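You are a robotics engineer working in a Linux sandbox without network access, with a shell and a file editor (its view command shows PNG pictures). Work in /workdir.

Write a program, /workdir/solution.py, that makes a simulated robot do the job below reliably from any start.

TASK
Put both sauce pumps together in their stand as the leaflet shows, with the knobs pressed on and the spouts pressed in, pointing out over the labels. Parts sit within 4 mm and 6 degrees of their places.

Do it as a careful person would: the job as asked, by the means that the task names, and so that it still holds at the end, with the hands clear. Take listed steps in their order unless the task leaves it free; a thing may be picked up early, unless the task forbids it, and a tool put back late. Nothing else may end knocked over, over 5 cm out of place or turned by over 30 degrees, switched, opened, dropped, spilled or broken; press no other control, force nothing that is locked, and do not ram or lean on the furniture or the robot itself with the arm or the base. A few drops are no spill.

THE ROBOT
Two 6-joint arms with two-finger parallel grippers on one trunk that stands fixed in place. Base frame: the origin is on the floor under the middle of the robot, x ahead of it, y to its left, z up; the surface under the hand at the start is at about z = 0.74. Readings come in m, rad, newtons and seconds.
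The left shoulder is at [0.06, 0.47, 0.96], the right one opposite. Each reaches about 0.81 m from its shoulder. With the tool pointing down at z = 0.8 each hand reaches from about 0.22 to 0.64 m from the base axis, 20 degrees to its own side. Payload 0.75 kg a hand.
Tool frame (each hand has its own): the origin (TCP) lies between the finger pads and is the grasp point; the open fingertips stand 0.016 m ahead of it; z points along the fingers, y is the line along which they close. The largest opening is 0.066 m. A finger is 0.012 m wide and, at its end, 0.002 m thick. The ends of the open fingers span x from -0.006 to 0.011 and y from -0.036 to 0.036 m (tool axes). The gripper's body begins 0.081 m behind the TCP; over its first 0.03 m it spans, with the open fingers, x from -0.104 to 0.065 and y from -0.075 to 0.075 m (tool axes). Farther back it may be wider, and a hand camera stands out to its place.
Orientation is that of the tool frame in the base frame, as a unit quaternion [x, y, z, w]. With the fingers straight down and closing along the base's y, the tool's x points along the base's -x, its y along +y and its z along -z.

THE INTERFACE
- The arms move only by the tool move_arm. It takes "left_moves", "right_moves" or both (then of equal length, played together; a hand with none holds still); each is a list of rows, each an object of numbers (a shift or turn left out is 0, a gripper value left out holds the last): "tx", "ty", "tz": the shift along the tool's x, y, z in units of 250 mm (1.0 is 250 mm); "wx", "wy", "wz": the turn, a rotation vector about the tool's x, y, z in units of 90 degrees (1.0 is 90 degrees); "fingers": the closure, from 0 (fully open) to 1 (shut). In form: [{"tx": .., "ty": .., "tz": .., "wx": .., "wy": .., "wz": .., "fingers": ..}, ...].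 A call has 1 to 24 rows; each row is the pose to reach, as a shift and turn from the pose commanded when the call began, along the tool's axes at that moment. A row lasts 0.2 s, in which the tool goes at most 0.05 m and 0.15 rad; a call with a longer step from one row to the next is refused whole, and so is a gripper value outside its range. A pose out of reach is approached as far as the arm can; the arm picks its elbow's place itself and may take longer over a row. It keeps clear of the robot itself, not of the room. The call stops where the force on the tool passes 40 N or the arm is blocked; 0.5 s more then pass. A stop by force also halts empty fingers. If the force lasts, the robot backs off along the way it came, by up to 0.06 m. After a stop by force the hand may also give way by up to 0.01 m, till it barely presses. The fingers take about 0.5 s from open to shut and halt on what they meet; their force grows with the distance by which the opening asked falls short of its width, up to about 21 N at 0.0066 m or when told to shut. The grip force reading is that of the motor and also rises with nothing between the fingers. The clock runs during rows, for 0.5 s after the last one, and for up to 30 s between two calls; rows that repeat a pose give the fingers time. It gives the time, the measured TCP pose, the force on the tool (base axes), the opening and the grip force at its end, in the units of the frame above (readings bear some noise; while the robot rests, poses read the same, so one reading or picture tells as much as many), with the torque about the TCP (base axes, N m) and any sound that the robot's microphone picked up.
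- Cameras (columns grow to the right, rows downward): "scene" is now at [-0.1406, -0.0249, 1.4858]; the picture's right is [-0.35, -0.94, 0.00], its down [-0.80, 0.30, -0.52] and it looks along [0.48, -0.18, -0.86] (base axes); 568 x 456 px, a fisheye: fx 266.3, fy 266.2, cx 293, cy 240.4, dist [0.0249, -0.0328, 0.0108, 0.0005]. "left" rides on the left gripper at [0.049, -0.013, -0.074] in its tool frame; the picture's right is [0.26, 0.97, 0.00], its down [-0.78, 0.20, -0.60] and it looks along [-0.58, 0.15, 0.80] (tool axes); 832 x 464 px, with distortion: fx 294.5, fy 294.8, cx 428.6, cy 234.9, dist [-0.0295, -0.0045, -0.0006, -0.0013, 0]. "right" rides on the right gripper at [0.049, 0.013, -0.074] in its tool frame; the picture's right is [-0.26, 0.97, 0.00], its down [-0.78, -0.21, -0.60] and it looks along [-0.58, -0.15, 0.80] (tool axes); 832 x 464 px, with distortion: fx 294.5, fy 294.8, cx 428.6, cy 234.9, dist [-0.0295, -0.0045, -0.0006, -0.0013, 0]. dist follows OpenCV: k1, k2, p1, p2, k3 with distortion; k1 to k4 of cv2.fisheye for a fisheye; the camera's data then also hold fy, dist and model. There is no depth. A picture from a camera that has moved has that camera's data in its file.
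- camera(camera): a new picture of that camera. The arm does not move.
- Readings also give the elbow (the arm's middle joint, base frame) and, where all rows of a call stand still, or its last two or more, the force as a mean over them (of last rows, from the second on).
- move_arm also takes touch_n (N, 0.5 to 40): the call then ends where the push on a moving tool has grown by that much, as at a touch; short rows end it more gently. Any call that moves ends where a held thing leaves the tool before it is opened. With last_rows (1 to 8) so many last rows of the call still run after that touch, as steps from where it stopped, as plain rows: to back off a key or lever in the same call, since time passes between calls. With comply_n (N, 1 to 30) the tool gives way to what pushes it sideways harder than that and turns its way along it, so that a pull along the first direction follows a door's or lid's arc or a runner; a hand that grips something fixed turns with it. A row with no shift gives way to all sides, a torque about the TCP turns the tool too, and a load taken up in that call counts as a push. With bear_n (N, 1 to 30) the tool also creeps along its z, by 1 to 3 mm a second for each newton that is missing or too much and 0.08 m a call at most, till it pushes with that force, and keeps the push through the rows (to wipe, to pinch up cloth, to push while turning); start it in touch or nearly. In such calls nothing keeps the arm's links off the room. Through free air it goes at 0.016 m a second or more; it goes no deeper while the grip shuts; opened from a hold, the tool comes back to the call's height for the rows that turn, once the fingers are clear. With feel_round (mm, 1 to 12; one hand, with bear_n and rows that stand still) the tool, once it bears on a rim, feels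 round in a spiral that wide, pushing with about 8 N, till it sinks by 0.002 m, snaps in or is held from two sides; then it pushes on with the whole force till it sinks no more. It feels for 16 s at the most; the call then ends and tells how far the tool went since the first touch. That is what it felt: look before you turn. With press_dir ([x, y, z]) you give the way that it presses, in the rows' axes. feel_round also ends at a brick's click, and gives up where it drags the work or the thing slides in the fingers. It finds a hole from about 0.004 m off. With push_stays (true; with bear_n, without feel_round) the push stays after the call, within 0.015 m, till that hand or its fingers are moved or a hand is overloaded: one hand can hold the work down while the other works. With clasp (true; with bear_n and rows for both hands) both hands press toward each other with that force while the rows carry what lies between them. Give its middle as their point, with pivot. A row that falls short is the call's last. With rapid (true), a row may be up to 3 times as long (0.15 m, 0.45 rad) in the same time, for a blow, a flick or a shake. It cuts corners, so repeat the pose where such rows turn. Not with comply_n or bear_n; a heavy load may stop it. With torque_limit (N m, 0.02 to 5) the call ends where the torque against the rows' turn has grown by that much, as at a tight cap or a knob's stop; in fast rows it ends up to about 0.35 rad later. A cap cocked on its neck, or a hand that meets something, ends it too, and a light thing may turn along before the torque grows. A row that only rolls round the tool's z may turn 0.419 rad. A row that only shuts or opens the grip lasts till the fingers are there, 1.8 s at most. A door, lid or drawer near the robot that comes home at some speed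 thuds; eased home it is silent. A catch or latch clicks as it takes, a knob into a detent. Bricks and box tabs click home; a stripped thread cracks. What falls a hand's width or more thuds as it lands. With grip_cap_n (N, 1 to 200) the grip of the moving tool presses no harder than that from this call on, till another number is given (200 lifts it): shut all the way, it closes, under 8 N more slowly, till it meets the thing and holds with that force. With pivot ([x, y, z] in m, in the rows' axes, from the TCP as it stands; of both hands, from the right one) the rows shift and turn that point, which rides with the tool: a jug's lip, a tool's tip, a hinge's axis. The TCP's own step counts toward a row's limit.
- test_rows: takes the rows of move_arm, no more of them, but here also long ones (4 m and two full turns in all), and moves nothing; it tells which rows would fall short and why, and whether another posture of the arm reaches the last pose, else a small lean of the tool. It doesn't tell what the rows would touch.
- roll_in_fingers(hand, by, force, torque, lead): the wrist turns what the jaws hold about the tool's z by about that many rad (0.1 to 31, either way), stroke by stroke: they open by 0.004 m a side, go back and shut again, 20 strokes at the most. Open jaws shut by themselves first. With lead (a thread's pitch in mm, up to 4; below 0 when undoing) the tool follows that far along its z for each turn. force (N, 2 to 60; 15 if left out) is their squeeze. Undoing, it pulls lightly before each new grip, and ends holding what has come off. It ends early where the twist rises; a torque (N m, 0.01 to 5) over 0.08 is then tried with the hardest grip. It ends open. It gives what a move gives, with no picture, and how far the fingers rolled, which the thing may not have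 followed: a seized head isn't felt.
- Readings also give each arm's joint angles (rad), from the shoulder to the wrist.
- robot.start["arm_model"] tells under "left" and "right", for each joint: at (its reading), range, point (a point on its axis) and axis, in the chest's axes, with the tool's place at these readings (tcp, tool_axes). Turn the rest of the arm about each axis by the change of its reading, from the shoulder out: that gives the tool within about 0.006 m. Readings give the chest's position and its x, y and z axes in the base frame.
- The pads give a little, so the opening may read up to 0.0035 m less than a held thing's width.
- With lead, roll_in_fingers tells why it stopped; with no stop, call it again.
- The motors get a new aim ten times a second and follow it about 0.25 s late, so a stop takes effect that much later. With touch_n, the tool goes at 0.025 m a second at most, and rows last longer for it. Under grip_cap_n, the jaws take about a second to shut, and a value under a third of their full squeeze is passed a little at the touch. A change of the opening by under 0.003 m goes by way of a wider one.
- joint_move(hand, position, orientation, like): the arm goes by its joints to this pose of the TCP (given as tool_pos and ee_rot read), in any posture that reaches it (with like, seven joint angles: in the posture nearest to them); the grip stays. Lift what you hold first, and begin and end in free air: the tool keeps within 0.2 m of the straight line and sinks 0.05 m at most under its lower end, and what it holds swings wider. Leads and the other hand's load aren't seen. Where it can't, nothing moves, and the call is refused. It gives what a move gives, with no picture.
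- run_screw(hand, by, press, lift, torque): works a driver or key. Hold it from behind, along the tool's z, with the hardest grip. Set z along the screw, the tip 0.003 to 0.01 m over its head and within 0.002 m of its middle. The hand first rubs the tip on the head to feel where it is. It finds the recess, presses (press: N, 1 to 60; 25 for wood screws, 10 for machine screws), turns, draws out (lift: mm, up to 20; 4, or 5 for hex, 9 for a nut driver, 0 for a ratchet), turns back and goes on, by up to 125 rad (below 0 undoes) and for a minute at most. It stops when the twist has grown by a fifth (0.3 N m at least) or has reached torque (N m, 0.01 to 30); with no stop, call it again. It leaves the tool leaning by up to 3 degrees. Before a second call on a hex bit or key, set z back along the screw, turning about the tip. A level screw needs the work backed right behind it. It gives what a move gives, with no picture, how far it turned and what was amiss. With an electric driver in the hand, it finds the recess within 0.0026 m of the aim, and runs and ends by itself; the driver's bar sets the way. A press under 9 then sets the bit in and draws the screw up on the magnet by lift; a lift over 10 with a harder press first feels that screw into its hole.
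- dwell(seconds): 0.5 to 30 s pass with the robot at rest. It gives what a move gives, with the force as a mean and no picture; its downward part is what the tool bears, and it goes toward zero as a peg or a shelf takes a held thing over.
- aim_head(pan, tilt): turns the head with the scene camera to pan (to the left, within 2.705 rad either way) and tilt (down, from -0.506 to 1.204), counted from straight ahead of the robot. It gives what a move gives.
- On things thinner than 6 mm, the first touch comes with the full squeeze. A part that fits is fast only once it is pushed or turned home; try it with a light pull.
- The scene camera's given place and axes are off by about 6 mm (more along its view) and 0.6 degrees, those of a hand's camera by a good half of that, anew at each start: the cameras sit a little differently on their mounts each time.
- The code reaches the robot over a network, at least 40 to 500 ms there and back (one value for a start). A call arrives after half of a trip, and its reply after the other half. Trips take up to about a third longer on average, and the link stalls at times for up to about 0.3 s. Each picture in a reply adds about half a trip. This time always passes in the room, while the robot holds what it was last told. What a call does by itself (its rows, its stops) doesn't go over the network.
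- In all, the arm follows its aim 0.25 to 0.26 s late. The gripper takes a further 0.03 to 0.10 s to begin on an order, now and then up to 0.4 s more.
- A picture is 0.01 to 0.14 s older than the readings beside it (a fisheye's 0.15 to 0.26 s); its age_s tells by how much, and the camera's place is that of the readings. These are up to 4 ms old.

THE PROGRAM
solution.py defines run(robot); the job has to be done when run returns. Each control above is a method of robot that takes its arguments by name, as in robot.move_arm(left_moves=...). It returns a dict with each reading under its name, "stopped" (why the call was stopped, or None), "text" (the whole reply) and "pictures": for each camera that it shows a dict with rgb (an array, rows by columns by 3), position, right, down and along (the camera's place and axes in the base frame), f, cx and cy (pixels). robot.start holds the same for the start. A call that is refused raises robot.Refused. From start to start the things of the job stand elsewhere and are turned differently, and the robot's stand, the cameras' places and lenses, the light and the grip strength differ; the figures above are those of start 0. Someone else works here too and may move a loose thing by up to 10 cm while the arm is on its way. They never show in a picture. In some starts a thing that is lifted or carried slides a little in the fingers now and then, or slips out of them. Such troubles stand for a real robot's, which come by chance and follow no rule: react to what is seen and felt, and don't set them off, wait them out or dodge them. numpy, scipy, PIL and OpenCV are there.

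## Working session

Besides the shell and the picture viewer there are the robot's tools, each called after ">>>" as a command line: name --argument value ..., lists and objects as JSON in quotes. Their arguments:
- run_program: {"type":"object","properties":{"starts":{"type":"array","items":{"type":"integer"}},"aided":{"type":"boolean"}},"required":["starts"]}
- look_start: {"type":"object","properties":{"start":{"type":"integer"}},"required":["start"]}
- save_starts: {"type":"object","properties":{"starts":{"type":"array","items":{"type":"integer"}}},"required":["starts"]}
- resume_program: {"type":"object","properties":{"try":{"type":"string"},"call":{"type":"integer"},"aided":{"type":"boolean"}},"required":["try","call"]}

Start 0 reads:
t: 0.0
left_tool_pos: [0.3649, 0.6672, 1.0559]
left_ee_rot: [-0.002, 1.0, -0.008, -0.012]
left_ft_force: [-0.5, 0.5, 0.0]
left_moment: [0.01, -0.03, 0.01]
left_finger_gap: 0.0659
left_grip_force: 0.0
left_joint angles: [-0.572, 0.031, 0.0, 1.546, 0.0, 1.592, -0.571]
left_elbow: [0.1191, 0.5068, 1.2589]
right_tool_pos: [0.3619, -0.2083, 1.0503]
right_ee_rot: [-0.002, 1.0, -0.005, -0.005]
right_ft_force: [-0.3, 0.3, 0.3]
right_moment: [-0.03, 0.0, 0.0]
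right_finger_gap: 0.0661
right_grip_force: 0.0
right_joint angles: [0.714, 0.145, 0.0, 1.419, -0.002, 1.592, 0.71]
right_elbow: [0.1382, -0.4039, 1.2464]
chest position: [0.0, -0.0001, 0.96]
chest axes: [[1.0, 0.0004, 0.0], [-0.0004, 1.0, 0.0], [0.0, 0.0, 1.0]]
head pan, tilt: [-0.356, 1.028]
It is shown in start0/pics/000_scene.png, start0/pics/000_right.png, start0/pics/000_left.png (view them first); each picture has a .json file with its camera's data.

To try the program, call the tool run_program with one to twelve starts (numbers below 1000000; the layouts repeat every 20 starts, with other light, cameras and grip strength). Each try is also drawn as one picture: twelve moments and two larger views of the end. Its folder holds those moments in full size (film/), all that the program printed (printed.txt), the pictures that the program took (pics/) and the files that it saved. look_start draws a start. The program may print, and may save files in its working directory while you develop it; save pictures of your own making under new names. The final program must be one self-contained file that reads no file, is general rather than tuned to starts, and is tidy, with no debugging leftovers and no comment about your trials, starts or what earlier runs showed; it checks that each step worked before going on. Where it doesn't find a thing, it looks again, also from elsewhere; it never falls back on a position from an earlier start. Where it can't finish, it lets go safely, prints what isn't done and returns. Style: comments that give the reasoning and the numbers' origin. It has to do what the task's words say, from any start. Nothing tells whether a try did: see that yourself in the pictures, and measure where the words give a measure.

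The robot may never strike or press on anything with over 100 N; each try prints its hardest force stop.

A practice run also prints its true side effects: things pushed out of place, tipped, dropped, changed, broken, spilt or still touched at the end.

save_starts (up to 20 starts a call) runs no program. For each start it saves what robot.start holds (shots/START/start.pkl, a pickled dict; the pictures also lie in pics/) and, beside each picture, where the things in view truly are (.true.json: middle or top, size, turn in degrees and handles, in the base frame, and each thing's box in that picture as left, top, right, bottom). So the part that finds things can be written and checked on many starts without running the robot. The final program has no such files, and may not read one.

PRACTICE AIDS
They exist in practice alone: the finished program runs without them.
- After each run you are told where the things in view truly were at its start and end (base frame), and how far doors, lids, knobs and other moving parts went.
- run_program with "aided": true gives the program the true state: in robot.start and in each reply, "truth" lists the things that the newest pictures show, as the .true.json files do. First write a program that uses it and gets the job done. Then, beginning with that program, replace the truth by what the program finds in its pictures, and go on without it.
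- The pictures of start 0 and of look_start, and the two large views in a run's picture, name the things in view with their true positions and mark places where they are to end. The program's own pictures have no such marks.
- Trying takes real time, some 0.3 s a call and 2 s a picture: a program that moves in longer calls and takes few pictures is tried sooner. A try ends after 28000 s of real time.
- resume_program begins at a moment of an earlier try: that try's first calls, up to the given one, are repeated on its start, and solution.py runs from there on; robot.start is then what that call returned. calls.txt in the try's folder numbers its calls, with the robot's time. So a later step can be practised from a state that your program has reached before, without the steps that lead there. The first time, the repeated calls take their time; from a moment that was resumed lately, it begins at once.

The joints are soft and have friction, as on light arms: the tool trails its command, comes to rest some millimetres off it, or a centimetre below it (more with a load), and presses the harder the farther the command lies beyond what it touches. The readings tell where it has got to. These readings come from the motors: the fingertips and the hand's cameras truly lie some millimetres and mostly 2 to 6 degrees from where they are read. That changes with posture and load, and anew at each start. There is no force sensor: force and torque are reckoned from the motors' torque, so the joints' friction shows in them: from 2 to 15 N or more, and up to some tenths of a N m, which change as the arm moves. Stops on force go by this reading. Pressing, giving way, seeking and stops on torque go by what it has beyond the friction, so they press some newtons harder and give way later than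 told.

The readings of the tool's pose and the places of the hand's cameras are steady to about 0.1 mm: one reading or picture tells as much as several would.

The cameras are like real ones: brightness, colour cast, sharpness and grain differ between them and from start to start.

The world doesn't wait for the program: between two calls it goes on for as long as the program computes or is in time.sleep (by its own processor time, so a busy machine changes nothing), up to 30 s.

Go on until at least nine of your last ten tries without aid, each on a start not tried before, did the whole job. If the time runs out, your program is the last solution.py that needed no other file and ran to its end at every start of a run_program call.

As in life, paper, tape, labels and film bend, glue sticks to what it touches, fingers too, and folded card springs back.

```bash
cd /workdir; ls -laR . | head -50; cat start0/pics/*.json; nproc; free -g; python3 -c "import cv2, scipy, numpy; print(cv2.__version__, scipy.__version__, numpy.__version__)"
```

```text
.:
total 16
drwxr-xr-x  4 agent agent 4096 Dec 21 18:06 .
drwxr-xr-x 22 root  root  4096 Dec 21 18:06 ..
drwxr-xr-x  2 agent agent 4096 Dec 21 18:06 pics
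drwxr-xr-x  3 agent agent 4096 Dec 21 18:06 start0

./pics:
total 8
drwxr-xr-x 2 agent agent 4096 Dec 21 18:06 .
drwxr-xr-x 4 agent agent 4096 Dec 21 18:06 ..

./start0:
total 12
drwxr-xr-x 3 agent agent 4096 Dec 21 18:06 .
drwxr-xr-x 4 agent agent 4096 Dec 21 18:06 ..
drwxr-xr-x 2 agent agent 4096 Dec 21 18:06 pics

./start0/pics:
total 1160
drwxr-xr-x 2 agent agent   4096 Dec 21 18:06 .
drwxr-xr-x 3 agent agent   4096 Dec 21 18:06 ..
-rw-r--r-- 1 agent agent    279 Jan  1  1970 000_left.json
-rw-r--r-- 1 agent agent 400251 Jan  1  1970 000_left.png
-rw-r--r-- 1 agent agent    280 Jan  1  1970 000_right.json
-rw-r--r-- 1 agent agent 448069 Jan  1  1970 000_right.png
-rw-r--r-- 1 agent agent    275 Jan  1  1970 000_scene.json
-rw-r--r-- 1 agent agent 314777 Jan  1  1970 000_scene.png
{"position": [0.3182, 0.6553, 1.132], "right": [-0.2579, 0.9661, -0.0096], "down": [0.7886, 0.2163, 0.5756], "along": [0.5581, 0.1409, -0.8177], "f": 294.5, "cx": 428.6, "cy": 234.9, "fy": 294.8, "dist": [-0.0295, -0.0045, -0.0006, -0.0013, 0], "model": "radial", "age_s": 0.057}{"position": [0.3137, -0.1951, 1.1234], "right": [0.2543, 0.967, -0.0134], "down": [0.781, -0.1972, 0.5925], "along": [0.5704, -0.1612, -0.8054], "f": 294.5, "cx": 428.6, "cy": 234.9, "fy": 294.8, "dist": [-0.0295, -0.0045, -0.0006, -0.0013, 0], "model": "radial", "age_s": 0.047}{"position": [-0.1406, -0.0249, 1.4858], "right": [-0.349, -0.9371, 0.0], "down": [-0.8027, 0.2989, -0.5161], "along": [0.4836, -0.1801, -0.8566], "f": 266.3, "cx": 293.0, "cy": 240.4, "fy": 266.2, "dist": [0.0249, -0.0328, 0.0108, 0.0005], "model": "fisheye", "age_s": 0.23}2
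               total        used        free      shared  buff/cache   available
Mem:               3           0           3           0           0           3
Swap:              0           0           0
4.12.0 1.16.1 2.3.5
```

View /workdir/start0/pics/000_scene.png

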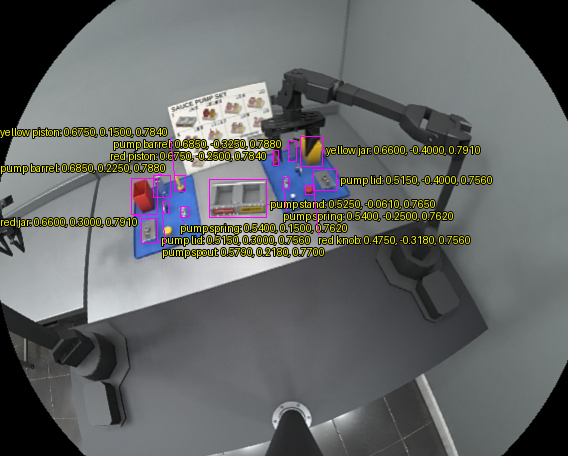

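View /workdir/start0/pics/000_right.png

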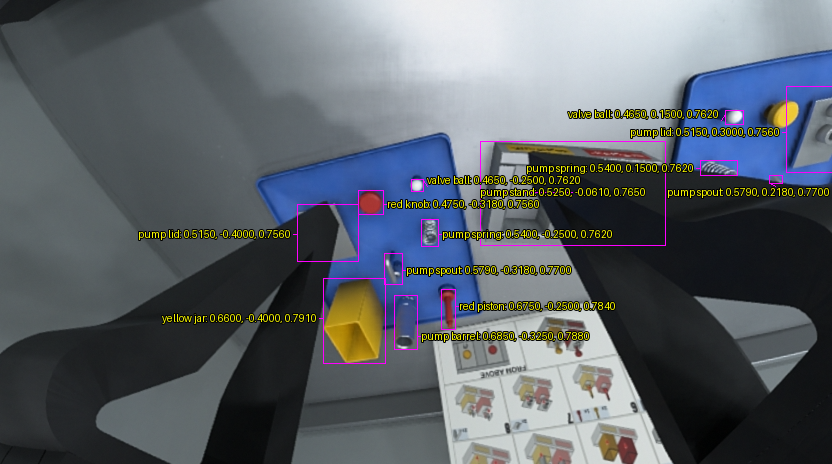

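View /workdir/start0/pics/000_left.png

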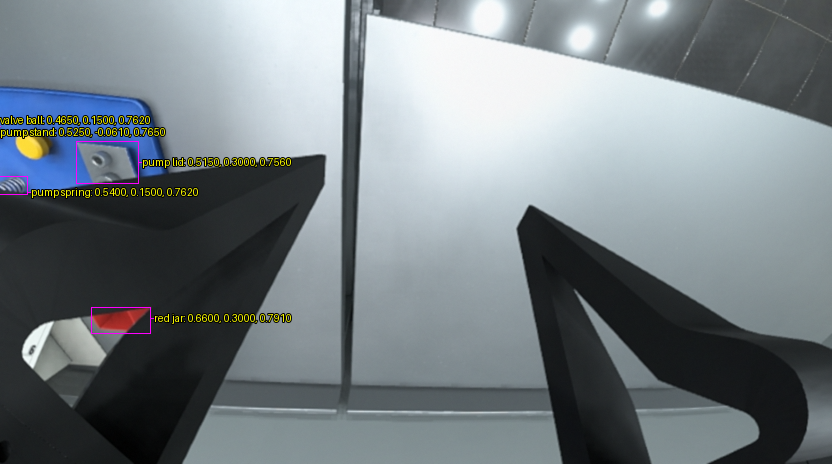

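>>> save_starts --starts '[0,1,2,3,4,5,6,7,8,9,10,11,12,13,14,15,16,17,18,19]'

```text
shots/0: start.pkl, pics/000_scene.true.json, pics/000_right.true.json, pics/000_left.true.json
shots/1: start.pkl, pics/000_scene.true.json, pics/000_right.true.json, pics/000_left.true.json
shots/2: start.pkl, pics/000_scene.true.json, pics/000_right.true.json, pics/000_left.true.json
shots/3: start.pkl, pics/000_scene.true.json, pics/000_right.true.json, pics/000_left.true.json
shots/4: start.pkl, pics/000_scene.true.json, pics/000_right.true.json, pics/000_left.true.json
shots/5: start.pkl, pics/000_scene.true.json, pics/000_right.true.json, pics/000_left.true.json
shots/6: start.pkl, pics/000_scene.true.json, pics/000_right.true.json, pics/000_left.true.json
shots/7: start.pkl, pics/000_scene.true.json, pics/000_right.true.json, pics/000_left.true.json
shots/8: start.pkl, pics/000_scene.true.json, pics/000_right.true.json, pics/000_left.true.json
shots/9: start.pkl, pics/000_scene.true.json, pics/000_right.true.json, pics/000_left.true.json
shots/10: start.pkl, pics/000_scene.true.json, pics/000_right.true.json, pics/000_left.true.json
shots/11: start.pkl, pics/000_scene.true.json, pics/000_right.true.json, pics/000_left.true.json
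shots/12: start.pkl, pics/000_scene.true.json, pics/000_right.true.json, pics/000_left.true.json
shots/13: start.pkl, pics/000_scene.true.json, pics/000_right.true.json, pics/000_left.true.json
shots/14: start.pkl, pics/000_scene.true.json, pics/000_right.true.json, pics/000_left.true.json
shots/15: start.pkl, pics/000_scene.true.json, pics/000_right.true.json, pics/000_left.true.json
shots/16: start.pkl, pics/000_scene.true.json, pics/000_right.true.json, pics/000_left.true.json
shots/17: start.pkl, pics/000_scene.true.json, pics/000_right.true.json, pics/000_left.true.json
shots/18: start.pkl, pics/000_scene.true.json, pics/000_right.true.json, pics/000_left.true.json
shots/19: start.pkl, pics/000_scene.true.json, pics/000_right.true.json, pics/000_left.true.json
```

```bash
cd /workdir; ls shots/0 shots/0/pics; cat shots/0/pics/000_scene.true.json; echo; python3 -c "
import pickle
d=pickle.load(open('shots/0/start.pkl','rb'))
for k,v in d.items():
    if k=='pictures':
        for c,p in v.items(): print(c,{a:(b if a!='rgb' else b.shape) for a,b in p.items()})
    else: print(k,':',v)
"
```

```text
shots/0:
pics
start.pkl

shots/0/pics:
000_left.json
000_left.png
000_left.true.json
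000_right.json
000_right.png
000_right.true.json
000_scene.json
000_scene.png
000_scene.true.json
{"time_s": 0.0, "things": [{"name": "pump stand", "centre": [0.525, -0.061, 0.765], "size": [0.2, 0.124, 0.05], "yaw": -106.0, "tilt": 0, "foot_top_z": [0.74, 0.79], "box": [209, 179, 266, 217]}, {"name": "red jar", "centre": [0.66, 0.3, 0.791], "size": [0.056, 0.09, 0.095], "yaw": -90.0, "tilt": 0, "foot_top_z": [0.744, 0.839], "box": [131, 178, 157, 214]}, {"name": "pump barrel", "centre": [0.685, 0.225, 0.788], "size": [0.032, 0.03, 0.088], "yaw": -90.0, "tilt": 0, "foot_top_z": [0.744, 0.832], "box": [153, 175, 170, 197]}, {"name": "valve ball", "centre": [0.465, 0.15, 0.762], "size": [0.016, 0.016, 0.016], "yaw": -90.0, "tilt": 0, "foot_top_z": [0.754, 0.77]}, {"name": "pump spring", "centre": [0.54, 0.15, 0.762], "size": [0.023, 0.022, 0.036], "yaw": -90.0, "tilt": 0, "foot_top_z": [0.744, 0.78], "box": [180, 206, 188, 217]}, {"name": "red piston", "centre": [0.675, -0.25, 0.784], "size": [0.024, 0.024, 0.081], "yaw": -90.0, "tilt": 0, "foot_top_z": [0.744, 0.825], "box": [273, 150, 278, 165]}, {"name": "pump lid", "centre": [0.515, 0.3, 0.756], "size": [0.059, 0.093, 0.025], "yaw": -90.0, "tilt": 0, "foot_top_z": [0.744, 0.769], "box": [141, 218, 157, 243]}, {"name": "yellow jar", "centre": [0.66, -0.4, 0.791], "size": [0.056, 0.09, 0.095], "yaw": -90.0, "tilt": 0, "foot_top_z": [0.744, 0.839], "box": [300, 136, 322, 166]}, {"name": "pump barrel", "centre": [0.685, -0.325, 0.788], "size": [0.032, 0.03, 0.088], "yaw": -90.0, "tilt": 0, "foot_top_z": [0.744, 0.832], "box": [288, 140, 296, 161]}, {"name": "valve ball", "centre": [0.465, -0.25, 0.762], "size": [0.016, 0.016, 0.016], "yaw": -90.0, "tilt": 0, "foot_top_z": [0.754, 0.77]}, {"name": "pump spring", "centre": [0.54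, -0.25, 0.762], "size": [0.023, 0.022, 0.036], "yaw": -90.0, "tilt": 0, "foot_top_z": [0.744, 0.78], "box": [283, 177, 289, 188]}, {"name": "yellow piston", "centre": [0.675, 0.15, 0.784], "size": [0.024, 0.024, 0.081], "yaw": -90.0, "tilt": 0, "foot_top_z": [0.744, 0.825], "box": [174, 175, 185, 191]}, {"name": "pump lid", "centre": [0.515, -0.4, 0.756], "size": [0.059, 0.093, 0.025], "yaw": -90.0, "tilt": 0, "foot_top_z": [0.744, 0.769], "box": [313, 169, 336, 190]}, {"name": "pump spout", "centre": [0.579, 0.218, 0.77], "size": [0.015, 0.057, 0.048], "yaw": -90.0, "tilt": 1, "foot_top_z": [0.746, 0.795], "box": [162, 201, 168, 213]}, {"name": "red knob", "centre": [0.475, -0.318, 0.756], "size": [0.032, 0.032, 0.025], "yaw": -90.0, "tilt": 0, "foot_top_z": [0.744, 0.769], "box": [305, 185, 314, 194]}, {"name": "pump spout", "centre": [0.579, -0.318, 0.77], "size": [0.015, 0.057, 0.048], "yaw": -90.0, "tilt": 1, "foot_top_z": [0.746, 0.795]}]}
stopped : None
text : t: 0.0
left_tool_pos: [0.3649, 0.6672, 1.0559]
left_ee_rot: [-0.002, 1.0, -0.008, -0.012]
left_ft_force: [-0.5, 0.5, 0.0]
left_moment: [0.01, -0.03, 0.01]
left_finger_gap: 0.0659
left_grip_force: 0.0
left_joint angles: [-0.572, 0.031, 0.0, 1.546, 0.0, 1.592, -0.571]
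left_elbow: [0.1191, 0.5068, 1.2589]
right_tool_pos: [0.3619, -0.2083, 1.0503]
right_ee_rot: [-0.002, 1.0, -0.005, -0.005]
right_ft_force: [-0.3, 0.3, 0.3]
right_moment: [-0.03, 0.0, 0.0]
right_finger_gap: 0.0661
right_grip_force: 0.0
right_joint angles: [0.714, 0.145, 0.0, 1.419, -0.002, 1.592, 0.71]
right_elbow: [0.1382, -0.4039, 1.2464]
chest position: [0.0, -0.0001, 0.96]
chest axes: [[1.0, 0.0004, 0.0], [-0.0004, 1.0, 0.0], [0.0, 0.0, 1.0]]
head pan, tilt: [-0.356, 1.028]
t : 0.0
left_tool_pos : [0.3649, 0.6672, 1.0559]
left_ee_rot : [-0.002, 1.0, -0.008, -0.012]
left_ft_force : [-0.5, 0.5, 0.0]
left_moment : [0.01, -0.03, 0.01]
left_finger_gap : 0.0659
left_grip_force : 0.0
left_joint angles : [-0.572, 0.031, 0.0, 1.546, 0.0, 1.592, -0.571]
left_elbow : [0.1191, 0.5068, 1.2589]
right_tool_pos : [0.3619, -0.2083, 1.0503]
right_ee_rot : [-0.002, 1.0, -0.005, -0.005]
right_ft_force : [-0.3, 0.3, 0.3]
right_moment : [-0.03, 0.0, 0.0]
right_finger_gap : 0.0661
right_grip_force : 0.0
right_joint angles : [0.714, 0.145, 0.0, 1.419, -0.002, 1.592, 0.71]
right_elbow : [0.1382, -0.4039, 1.2464]
chest position : [0.0, -0.0001, 0.96]
chest axes : [[1.0, 0.0004, 0.0], [-0.0004, 1.0, 0.0], [0.0, 0.0, 1.0]]
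head pan, tilt : [-0.356, 1.028]
scene {'position': array([-0.1406, -0.0249,  1.4858]), 'right': array([-0.349 , -0.9371,  0.    ]), 'down': array([-0.8027,  0.2989, -0.5161]), 'along': array([ 0.4836, -0.1801, -0.8566]), 'f': 266.3, 'cx': 293.0, 'cy': 240.4, 'fy': 266.2, 'dist': array([ 0.0249, -0.0328,  0.0108,  0.0005]), 'model': 'fisheye', 'age_s': 0.23, 'rgb': (456, 568, 3)}
right {'position': array([ 0.3137, -0.1951,  1.1234]), 'right': array([ 0.2543,  0.967 , -0.0134]), 'down': array([ 0.781 , -0.1972,  0.5925]), 'along': array([ 0.5704, -0.1612, -0.8054]), 'f': 294.5, 'cx': 428.6, 'cy': 234.9, 'fy': 294.8, 'dist': array([-0.0295, -0.0045, -0.0006, -0.0013,  0.    ]), 'model': 'radial', 'age_s': 0.047, 'rgb': (464, 832, 3)}
left {'position': array([0.3182, 0.6553, 1.132 ]), 'right': array([-0.2579,  0.9661, -0.0096]), 'down': array([0.7886, 0.2163, 0.5756]), 'along': array([ 0.5581,  0.1409, -0.8177]), 'f': 294.5, 'cx': 428.6, 'cy': 234.9, 'fy': 294.8, 'dist': array([-0.0295, -0.0045, -0.0006, -0.0013,  0.    ]), 'model': 'radial', 'age_s': 0.057, 'rgb': (464, 832, 3)}
arm_model : {'left': {'at': [-0.57282, 0.03176, 0.0, 1.54706, -0.00087, 1.59209, -0.5709], 'range': [[-3.05433, 3.05433], [-1.81514, 1.22173], [0.0, 0.0], [0.03491, 3.10669], [-3.05433, 3.05433], [-1.8326, 2.19911], [-3.05433, 3.05433]], 'point': [[0.06, 0.47, -0.048], [0.06, 0.47, 0.0], [0.06, 0.47, 0.0], [0.118, 0.5074, 0.298], [0.2861, 0.6158, 0.2964], [0.3701, 0.67, 0.2956], [0.3675, 0.6684, 0.1909]], 'axis': [[0.0, 0.0, -1.0], [-0.542, 0.8404, 0.0], [0.0, 0.0, 0.0], [-0.542, 0.8404, 0.0], [-0.8403, -0.542, 0.008], [-0.542, 0.8404, 0.0008], [0.0251, 0.0152, 0.9996]], 'slides': [False, False, False, False, False, False, False], 'tcp': [0.3652, 0.667, 0.0959], 'tool_axes': [[-0.9997, -0.0026, 0.0243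], [-0.0029, 0.9999, -0.0152], [-0.0243, -0.0152, -0.9996]]}, 'right': {'at': [0.71454, 0.14556, 0.0, 1.41913, -0.00122, 1.59226, 0.71105], 'range': [[-3.05433, 3.05433], [-1.81514, 1.22173], [0.0, 0.0], [0.03491, 3.10669], [-3.05433, 3.05433], [-1.8326, 2.19911], [-3.05433, 3.05433]], 'point': [[0.06, -0.47, -0.0481], [0.06, -0.47, 0.0], [0.06, -0.47, 0.0], [0.1374, -0.4029, 0.2882], [0.2885, -0.2718, 0.2894], [0.364, -0.2063, 0.29], [0.3629, -0.2074, 0.1853]], 'axis': [[0.0, 0.0, 1.0], [-0.6553, 0.7554, 0.0], [0.0, 0.0, 0.0], [-0.6553, 0.7554, 0.0], [0.7554, 0.6553, 0.006], [-0.6553, 0.7554, -0.0013], [-0.0108, -0.011, -0.9999]], 'slides': [False, False, False, False, False, False, False], 'tcp': [0.3619, -0.2085, 0.0903], 'tool_axes': [[-0.9999, -0.0026, 0.01], [-0.0028, 0.9999, -0.011], [-0.01, -0.011, -0.9999]]}}
```

```bash
cd /workdir; python3 -c "
import json,glob
for s in range(20):
    th={}
    L=[]
    for c in ['scene','right','left']:
        for t in json.load(open(f'shots/{s}/pics/000_{c}.true.json'))['things']:
            k=(t['name'],tuple(t['centre']))
            if k not in th: th[k]=t
    print('start',s)
    for k in sorted(th):
        t=th[k]; print('   ',t['name'],t['centre'],t['size'],t['yaw'],t['tilt'],t['foot_top_z'], {a:b for a,b in t.items() if a not in('name','centre','size','yaw','tilt','foot_top_z','box')})
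" | head -150
```

```text
start 0
    pump barrel [0.685, -0.325, 0.788] [0.032, 0.03, 0.088] -90.0 0 [0.744, 0.832] {}
    pump barrel [0.685, 0.225, 0.788] [0.032, 0.03, 0.088] -90.0 0 [0.744, 0.832] {}
    pump lid [0.515, -0.4, 0.756] [0.059, 0.093, 0.025] -90.0 0 [0.744, 0.769] {}
    pump lid [0.515, 0.3, 0.756] [0.059, 0.093, 0.025] -90.0 0 [0.744, 0.769] {}
    pump spout [0.579, -0.318, 0.77] [0.015, 0.057, 0.048] -90.0 1 [0.746, 0.795] {}
    pump spout [0.579, 0.218, 0.77] [0.015, 0.057, 0.048] -90.0 1 [0.746, 0.795] {}
    pump spring [0.54, -0.25, 0.762] [0.023, 0.022, 0.036] -90.0 0 [0.744, 0.78] {}
    pump spring [0.54, 0.15, 0.762] [0.023, 0.022, 0.036] -90.0 0 [0.744, 0.78] {}
    pump stand [0.525, -0.061, 0.765] [0.2, 0.124, 0.05] -106.0 0 [0.74, 0.79] {}
    red jar [0.66, 0.3, 0.791] [0.056, 0.09, 0.095] -90.0 0 [0.744, 0.839] {}
    red knob [0.475, -0.318, 0.756] [0.032, 0.032, 0.025] -90.0 0 [0.744, 0.769] {}
    red piston [0.675, -0.25, 0.784] [0.024, 0.024, 0.081] -90.0 0 [0.744, 0.825] {}
    valve ball [0.465, -0.25, 0.762] [0.016, 0.016, 0.016] -90.0 0 [0.754, 0.77] {}
    valve ball [0.465, 0.15, 0.762] [0.016, 0.016, 0.016] -90.0 0 [0.754, 0.77] {}
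    yellow jar [0.66, -0.4, 0.791] [0.056, 0.09, 0.095] -90.0 0 [0.744, 0.839] {}
    yellow piston [0.675, 0.15, 0.784] [0.024, 0.024, 0.081] -90.0 0 [0.744, 0.825] {}
start 1
    pump barrel [0.673, -0.331, 0.788] [0.032, 0.03, 0.088] -89.0 0 [0.744, 0.832] {}
    pump barrel [0.674, 0.234, 0.788] [0.032, 0.03, 0.088] -87.0 0 [0.744, 0.832] {}
    pump lid [0.5, 0.299, 0.756] [0.059, 0.093, 0.025] -87.0 0 [0.744, 0.769] {}
    pump lid [0.505, -0.41, 0.756] [0.059, 0.093, 0.025] -89.0 0 [0.744, 0.769] {}
    pump spout [0.567, -0.326, 0.77] [0.015, 0.057, 0.048] -89.0 1 [0.746, 0.795] {}
    pump spout [0.569, 0.221, 0.77] [0.015, 0.057, 0.048] -87.0 1 [0.746, 0.795] {}
    pump spring [0.526, -0.259, 0.762] [0.023, 0.022, 0.036] -89.0 0 [0.744, 0.78] {}
    pump spring [0.534, 0.151, 0.762] [0.023, 0.022, 0.036] -87.0 0 [0.744, 0.78] {}
    pump stand [0.546, -0.052, 0.765] [0.2, 0.124, 0.05] -85.0 0 [0.74, 0.79] {}
    red jar [0.645, 0.307, 0.791] [0.056, 0.09, 0.095] -87.0 0 [0.744, 0.839] {}
    red knob [0.463, -0.329, 0.756] [0.032, 0.032, 0.025] -89.0 0 [0.744, 0.769] {}
    red piston [0.661, -0.256, 0.784] [0.024, 0.024, 0.081] -89.0 0 [0.744, 0.825] {}
    valve ball [0.451, -0.261, 0.762] [0.016, 0.016, 0.016] -89.0 0 [0.754, 0.77] {}
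    valve ball [0.459, 0.146, 0.762] [0.016, 0.016, 0.016] -87.0 0 [0.754, 0.77] {}
    yellow jar [0.65, -0.407, 0.791] [0.056, 0.09, 0.095] -89.0 0 [0.744, 0.839] {}
    yellow piston [0.669, 0.159, 0.784] [0.024, 0.024, 0.081] -87.0 0 [0.744, 0.825] {}
start 2
    pump barrel [0.635, -0.312, 0.788] [0.032, 0.03, 0.088] -84.0 0 [0.744, 0.832] {}
    pump barrel [0.685, 0.225, 0.788] [0.032, 0.03, 0.088] -90.0 0 [0.744, 0.832] {}
    pump lid [0.474, -0.404, 0.756] [0.059, 0.093, 0.025] -84.0 0 [0.744, 0.769] {}
    pump lid [0.515, 0.3, 0.756] [0.059, 0.093, 0.025] -90.0 0 [0.744, 0.769] {}
    pump spout [0.529, -0.316, 0.77] [0.015, 0.057, 0.048] -84.0 1 [0.746, 0.795] {}
    pump spout [0.579, 0.218, 0.77] [0.015, 0.057, 0.048] -90.0 1 [0.746, 0.795] {}
    pump spring [0.483, -0.252, 0.762] [0.023, 0.022, 0.036] -84.0 0 [0.744, 0.78] {}
    pump spring [0.54, 0.15, 0.762] [0.023, 0.022, 0.036] -90.0 0 [0.744, 0.78] {}
    pump stand [0.557, -0.049, 0.765] [0.2, 0.124, 0.05] -79.0 0 [0.74, 0.79] {}
    red jar [0.66, 0.3, 0.791] [0.056, 0.09, 0.095] -90.0 0 [0.744, 0.839] {}
    red knob [0.426, -0.327, 0.756] [0.032, 0.032, 0.025] -84.0 0 [0.744, 0.769] {}
    red piston [0.618, -0.238, 0.784] [0.024, 0.024, 0.081] -84.0 0 [0.744, 0.825] {}
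    valve ball [0.409, -0.26, 0.762] [0.016, 0.016, 0.016] -84.0 0 [0.754, 0.77] {}
    valve ball [0.465, 0.15, 0.762] [0.016, 0.016, 0.016] -90.0 0 [0.754, 0.77] {}
    yellow jar [0.618, -0.389, 0.791] [0.056, 0.09, 0.095] -84.0 0 [0.744, 0.839] {}
    yellow piston [0.675, 0.15, 0.784] [0.024, 0.024, 0.081] -90.0 0 [0.744, 0.825] {}
start 3
    pump barrel [0.669, -0.32, 0.788] [0.032, 0.03, 0.088] -87.0 0 [0.744, 0.832] {}
    pump barrel [0.677, 0.209, 0.788] [0.032, 0.03, 0.088] -90.0 0 [0.744, 0.832] {}
    pump lid [0.504, -0.404, 0.756] [0.059, 0.093, 0.025] -87.0 0 [0.744, 0.769] {}
    pump lid [0.508, 0.286, 0.756] [0.059, 0.093, 0.025] -90.0 0 [0.744, 0.769] {}
    pump spout [0.563, -0.319, 0.77] [0.015, 0.057, 0.048] -87.0 1 [0.746, 0.795] {}
    pump spout [0.571, 0.203, 0.77] [0.015, 0.057, 0.048] -90.0 1 [0.746, 0.795] {}
    pump spring [0.52, -0.253, 0.762] [0.023, 0.022, 0.036] -87.0 0 [0.744, 0.78] {}
    pump spring [0.532, 0.135, 0.762] [0.023, 0.022, 0.036] -90.0 0 [0.744, 0.78] {}
    pump stand [0.529, -0.056, 0.765] [0.2, 0.124, 0.05] -75.0 0 [0.74, 0.79] {}
    red jar [0.653, 0.284, 0.791] [0.056, 0.09, 0.095] -90.0 0 [0.744, 0.839] {}
    red knob [0.459, -0.325, 0.756] [0.032, 0.032, 0.025] -87.0 0 [0.744, 0.769] {}
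    red piston [0.655, -0.245, 0.784] [0.024, 0.024, 0.081] -87.0 0 [0.744, 0.825] {}
    valve ball [0.445, -0.258, 0.762] [0.016, 0.016, 0.016] -87.0 0 [0.754, 0.77] {}
    valve ball [0.457, 0.136, 0.762] [0.016, 0.016, 0.016] -90.0 0 [0.754, 0.77] {}
    yellow jar [0.649, -0.396, 0.791] [0.056, 0.09, 0.095] -87.0 0 [0.744, 0.839] {}
    yellow piston [0.667, 0.134, 0.784] [0.024, 0.024, 0.081] -90.0 0 [0.744, 0.825] {}
start 4
    pump barrel [0.636, -0.339, 0.788] [0.032, 0.03, 0.088] -92.0 0 [0.744, 0.832] {}
    pump barrel [0.685, 0.225, 0.788] [0.032, 0.03, 0.088] -90.0 0 [0.744, 0.832] {}
    pump lid [0.464, -0.408, 0.756] [0.059, 0.093, 0.025] -92.0 0 [0.744, 0.769] {}
    pump lid [0.515, 0.3, 0.756] [0.059, 0.093, 0.025] -90.0 0 [0.744, 0.769] {}
    pump spout [0.53, -0.328, 0.77] [0.015, 0.057, 0.048] -92.0 1 [0.746, 0.795] {}
    pump spout [0.579, 0.218, 0.77] [0.015, 0.057, 0.048] -90.0 1 [0.746, 0.795] {}
    pump spring [0.494, -0.259, 0.762] [0.023, 0.022, 0.036] -92.0 0 [0.744, 0.78] {}
    pump spring [0.54, 0.15, 0.762] [0.023, 0.022, 0.036] -90.0 0 [0.744, 0.78] {}
    pump stand [0.571, -0.053, 0.765] [0.2, 0.124, 0.05] -119.0 0 [0.74, 0.79] {}
    red jar [0.66, 0.3, 0.791] [0.056, 0.09, 0.095] -90.0 0 [0.744, 0.839] {}
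    red knob [0.427, -0.325, 0.756] [0.032, 0.032, 0.025] -92.0 0 [0.744, 0.769] {}
    red piston [0.629, -0.264, 0.784] [0.024, 0.024, 0.081] -92.0 0 [0.744, 0.825] {}
    valve ball [0.419, -0.256, 0.762] [0.016, 0.016, 0.016] -92.0 0 [0.754, 0.77] {}
    valve ball [0.465, 0.15, 0.762] [0.016, 0.016, 0.016] -90.0 0 [0.754, 0.77] {}
    yellow jar [0.609, -0.413, 0.791] [0.056, 0.09, 0.095] -92.0 0 [0.744, 0.839] {}
    yellow piston [0.675, 0.15, 0.784] [0.024, 0.024, 0.081] -90.0 0 [0.744, 0.825] {}
start 5
    pump barrel [0.645, -0.323, 0.788] [0.032, 0.03, 0.088] -95.0 0 [0.744, 0.832] {}
    pump barrel [0.685, 0.225, 0.788] [0.032, 0.03, 0.088] -90.0 0 [0.744, 0.832] {}
    pump lid [0.469, -0.384, 0.756] [0.059, 0.093, 0.025] -95.0 0 [0.744, 0.769] {}
    pump lid [0.515, 0.3, 0.756] [0.059, 0.093, 0.025] -90.0 0 [0.744, 0.769] {}
    pump spout [0.54, -0.307, 0.77] [0.015, 0.057, 0.048] -95.0 1 [0.746, 0.795] {}
    pump spout [0.579, 0.218, 0.77] [0.015, 0.057, 0.048] -90.0 1 [0.746, 0.795] {}
    pump spring [0.507, -0.236, 0.762] [0.023, 0.022, 0.036] -95.0 0 [0.744, 0.78] {}
    pump spring [0.54, 0.15, 0.762] [0.023, 0.022, 0.036] -90.0 0 [0.744, 0.78] {}
    pump stand [0.592, -0.041, 0.765] [0.2, 0.124, 0.05] -78.0 0 [0.74, 0.79] {}
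    red jar [0.66, 0.3, 0.791] [0.056, 0.09, 0.095] -90.0 0 [0.744, 0.839] {}
    red knob [0.436, -0.299, 0.756] [0.032, 0.032, 0.025] -95.0 0 [0.744, 0.769] {}
    red piston [0.641, -0.247, 0.784] [0.024, 0.024, 0.081] -95.0 0 [0.744, 0.825] {}
    valve ball [0.432, -0.23, 0.762] [0.016, 0.016, 0.016] -95.0 0 [0.754, 0.77] {}
    valve ball [0.465, 0.15, 0.762] [0.016, 0.016, 0.016] -90.0 0 [0.754, 0.77] {}
    yellow jar [0.614, -0.395, 0.791] [0.056, 0.09, 0.095] -95.0 0 [0.744, 0.839] {}
    yellow piston [0.675, 0.15, 0.784] [0.024, 0.024, 0.081] -90.0 0 [0.744, 0.825] {}
start 6
    pump barrel [0.677, -0.325, 0.788] [0.032, 0.03, 0.088] -88.0 0 [0.744, 0.832] {}
    pump barrel [0.678, 0.233, 0.788] [0.032, 0.03, 0.088] -91.0 0 [0.744, 0.832] {}
    pump lid [0.509, 0.31, 0.756] [0.059, 0.093, 0.025] -91.0 0 [0.744, 0.769] {}
    pump lid [0.51, -0.406, 0.756] [0.059, 0.093, 0.025] -88.0 0 [0.744, 0.769] {}
    pump spout [0.571, -0.322, 0.77] [0.015, 0.057, 0.048] -88.0 1 [0.746, 0.795] {}
    pump spout [0.572, 0.228, 0.77] [0.015, 0.057, 0.048] -91.0 1 [0.746, 0.795] {}
    pump spring [0.53, -0.255, 0.762] [0.023, 0.022, 0.036] -88.0 0 [0.744, 0.78] {}
    pump spring [0.532, 0.16, 0.762] [0.023, 0.022, 0.036] -91.0 0 [0.744, 0.78] {}
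    pump stand [0.572, -0.059, 0.765] [0.2, 0.124, 0.05] -98.0 0 [0.74, 0.79] {}
    red jar [0.654, 0.309, 0.791] [0.056, 0.09, 0.095] -91.0 0 [0.744, 0.839] {}
    red knob [0.467, -0.326, 0.756] [0.032, 0.032, 0.025] -88.0 0 [0.744, 0.769] {}
    red piston [0.665, -0.251, 0.784] [0.024, 0.024, 0.081] -88.0 0 [0.744, 0.825] {}
    valve ball [0.455, -0.258, 0.762] [0.016, 0.016, 0.016] -88.0 0 [0.754, 0.77] {}
    valve ball [0.457, 0.161, 0.762] [0.016, 0.016, 0.016] -91.0 0 [0.754, 0.77] {}
    yellow jar [0.655, -0.401, 0.791] [0.056, 0.09, 0.095] -88.0 0 [0.744, 0.839] {}
    yellow piston [0.667, 0.158, 0.784] [0.024, 0.024, 0.081] -91.0 0 [0.744, 0.825] {}
start 7
    pump barrel [0.67, -0.32, 0.788] [0.032, 0.03, 0.088] -91.0 0 [0.744, 0.832] {}
    pump barrel [0.681, 0.24, 0.788] [0.032, 0.03, 0.088] -91.0 0 [0.744, 0.832] {}
    pump lid [0.498, -0.393, 0.756] [0.059, 0.093, 0.025] -91.0 0 [0.744, 0.769] {}
    pump lid [0.512, 0.318, 0.756] [0.059, 0.093, 0.025] -91.0 0 [0.744, 0.769] {}
    pump spout [0.563, -0.312, 0.77] [0.015, 0.057, 0.048] -91.0 1 [0.746, 0.795] {}
    pump spout [0.574, 0.235, 0.77] [0.015, 0.057, 0.048] -91.0 1 [0.746, 0.795] {}
    pump spring [0.526, -0.243, 0.762] [0.023, 0.022, 0.036] -91.0 0 [0.744, 0.78] {}
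    pump spring [0.534, 0.168, 0.762] [0.023, 0.022, 0.036] -91.0 0 [0.744, 0.78] {}
    pump stand [0.6, -0.038, 0.765] [0.2, 0.124, 0.05] -91.0 0 [0.74, 0.79] {}
    red jar [0.657, 0.316, 0.791] [0.056, 0.09, 0.095] -91.0 0 [0.744, 0.839] {}
    red knob [0.46, -0.31, 0.756] [0.032, 0.032, 0.025] -91.0 0 [0.744, 0.769] {}
    red piston [0.661, -0.245, 0.784] [0.024, 0.024, 0.081] -91.0 0 [0.744, 0.825] {}
    valve ball [0.451, -0.242, 0.762] [0.016, 0.016, 0.016] -91.0 0 [0.754, 0.77] {}
    valve ball [0.459, 0.169, 0.762] [0.016, 0.016, 0.016] -91.0 0 [0.754, 0.77] {}
    yellow jar [0.643, -0.395, 0.791] [0.056, 0.09, 0.095] -91.0 0 [0.744, 0.839] {}
    yellow piston [0.669, 0.165, 0.784] [0.024, 0.024, 0.081] -91.0 0 [0.744, 0.825] {}
start 8
    pump barrel [0.647, -0.317, 0.788] [0.032, 0.03, 0.088] -92.0 0 [0.744, 0.832] {}
    pump barrel [0.685, 0.225, 0.788] [0.032, 0.03, 0.088] -90.0 0 [0.744, 0.832] {}
    pump lid [0.475, -0.386, 0.756] [0.059, 0.093, 0.025] -92.0 0 [0.744, 0.769] {}
    pump lid [0.515, 0.3, 0.756] [0.059, 0.093, 0.025] -90.0 0 [0.744, 0.769] {}
    pump spout [0.541, -0.306, 0.77] [0.015, 0.057, 0.048] -92.0 1 [0.746, 0.795] {}
    pump spout [0.579, 0.218, 0.77] [0.015, 0.057, 0.048] -90.0 1 [0.746, 0.795] {}
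    pump spring [0.505, -0.237, 0.762] [0.023, 0.022, 0.036] -92.0 0 [0.744, 0.78] {}
    pump spring [0.54, 0.15, 0.762] [0.023, 0.022, 0.036] -90.0 0 [0.744, 0.78] {}
    pump stand [0.506, -0.03, 0.765] [0.2, 0.124, 0.05] -93.0 0 [0.74, 0.79] {}
    red jar [0.66, 0.3, 0.791] [0.056, 0.09, 0.095] -90.0 0 [0.744, 0.839] {}
    red knob [0.438, -0.303, 0.756] [0.032, 0.032, 0.025] -92.0 0 [0.744, 0.769] {}
    red piston [0.64, -0.241, 0.784] [0.024, 0.024, 0.081] -92.0 0 [0.744, 0.825] {}
    valve ball [0.43, -0.235, 0.762] [0.016, 0.016, 0.016] -92.0 0 [0.754, 0.77] {}Traceback (most recent call last):
  File "<string>", line 12, in <module>
    t=th[k]; print('   ',t['name'],t['centre'],t['size'],t['yaw'],t['tilt'],t['foot_top_z'], {a:b for a,b in t.items() if a not in('name','centre','size','yaw','tilt','foot_top_z','box')})
             ~~~~~^^^^^^^^^^^^^^^^^^^^^^^^^^^^^^^^^^^^^^^^^^^^^^^^^^^^^^^^^^^^^^^^^^^^^^^^^^^^^^^^^^^^^^^^^^^^^^^^^^^^^^^^^^^^^^^^^^^^^^^^^^^^^^^^^^^^^^^^^^^^^^^^^^^^^^^^^^^^^^^^^^^^^^^^^^
BrokenPipeError: [Errno 32] Broken pipe
```

```bash
cd /workdir; python3 -c "
import cv2,numpy as np
ims=[cv2.imread(f'shots/{s}/pics/000_scene.png') for s in range(20)]
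print([i.shape for i in ims])
ims=[cv2.resize(i,(568,456)) for i in ims]
cv2.imwrite('m1.png',np.vstack([np.hstack(ims[r*3:r*3+3]) for r in range(3)]))
cv2.imwrite('m2.png',np.vstack([np.hstack(ims[9+r*3:9+r*3+3]) for r in range(3)]))
"
```

```text
[(456, 568, 3), (456, 568, 3), (456, 568, 3), (456, 568, 3), (456, 568, 3), (456, 568, 3), (456, 568, 3), (456, 568, 3), (456, 568, 3), (456, 568, 3), (456, 568, 3), (456, 568, 3), (456, 568, 3), (456, 568, 3), (456, 568, 3), (456, 568, 3), (456, 568, 3), (456, 568, 3), (456, 568, 3), (456, 568, 3)]
```

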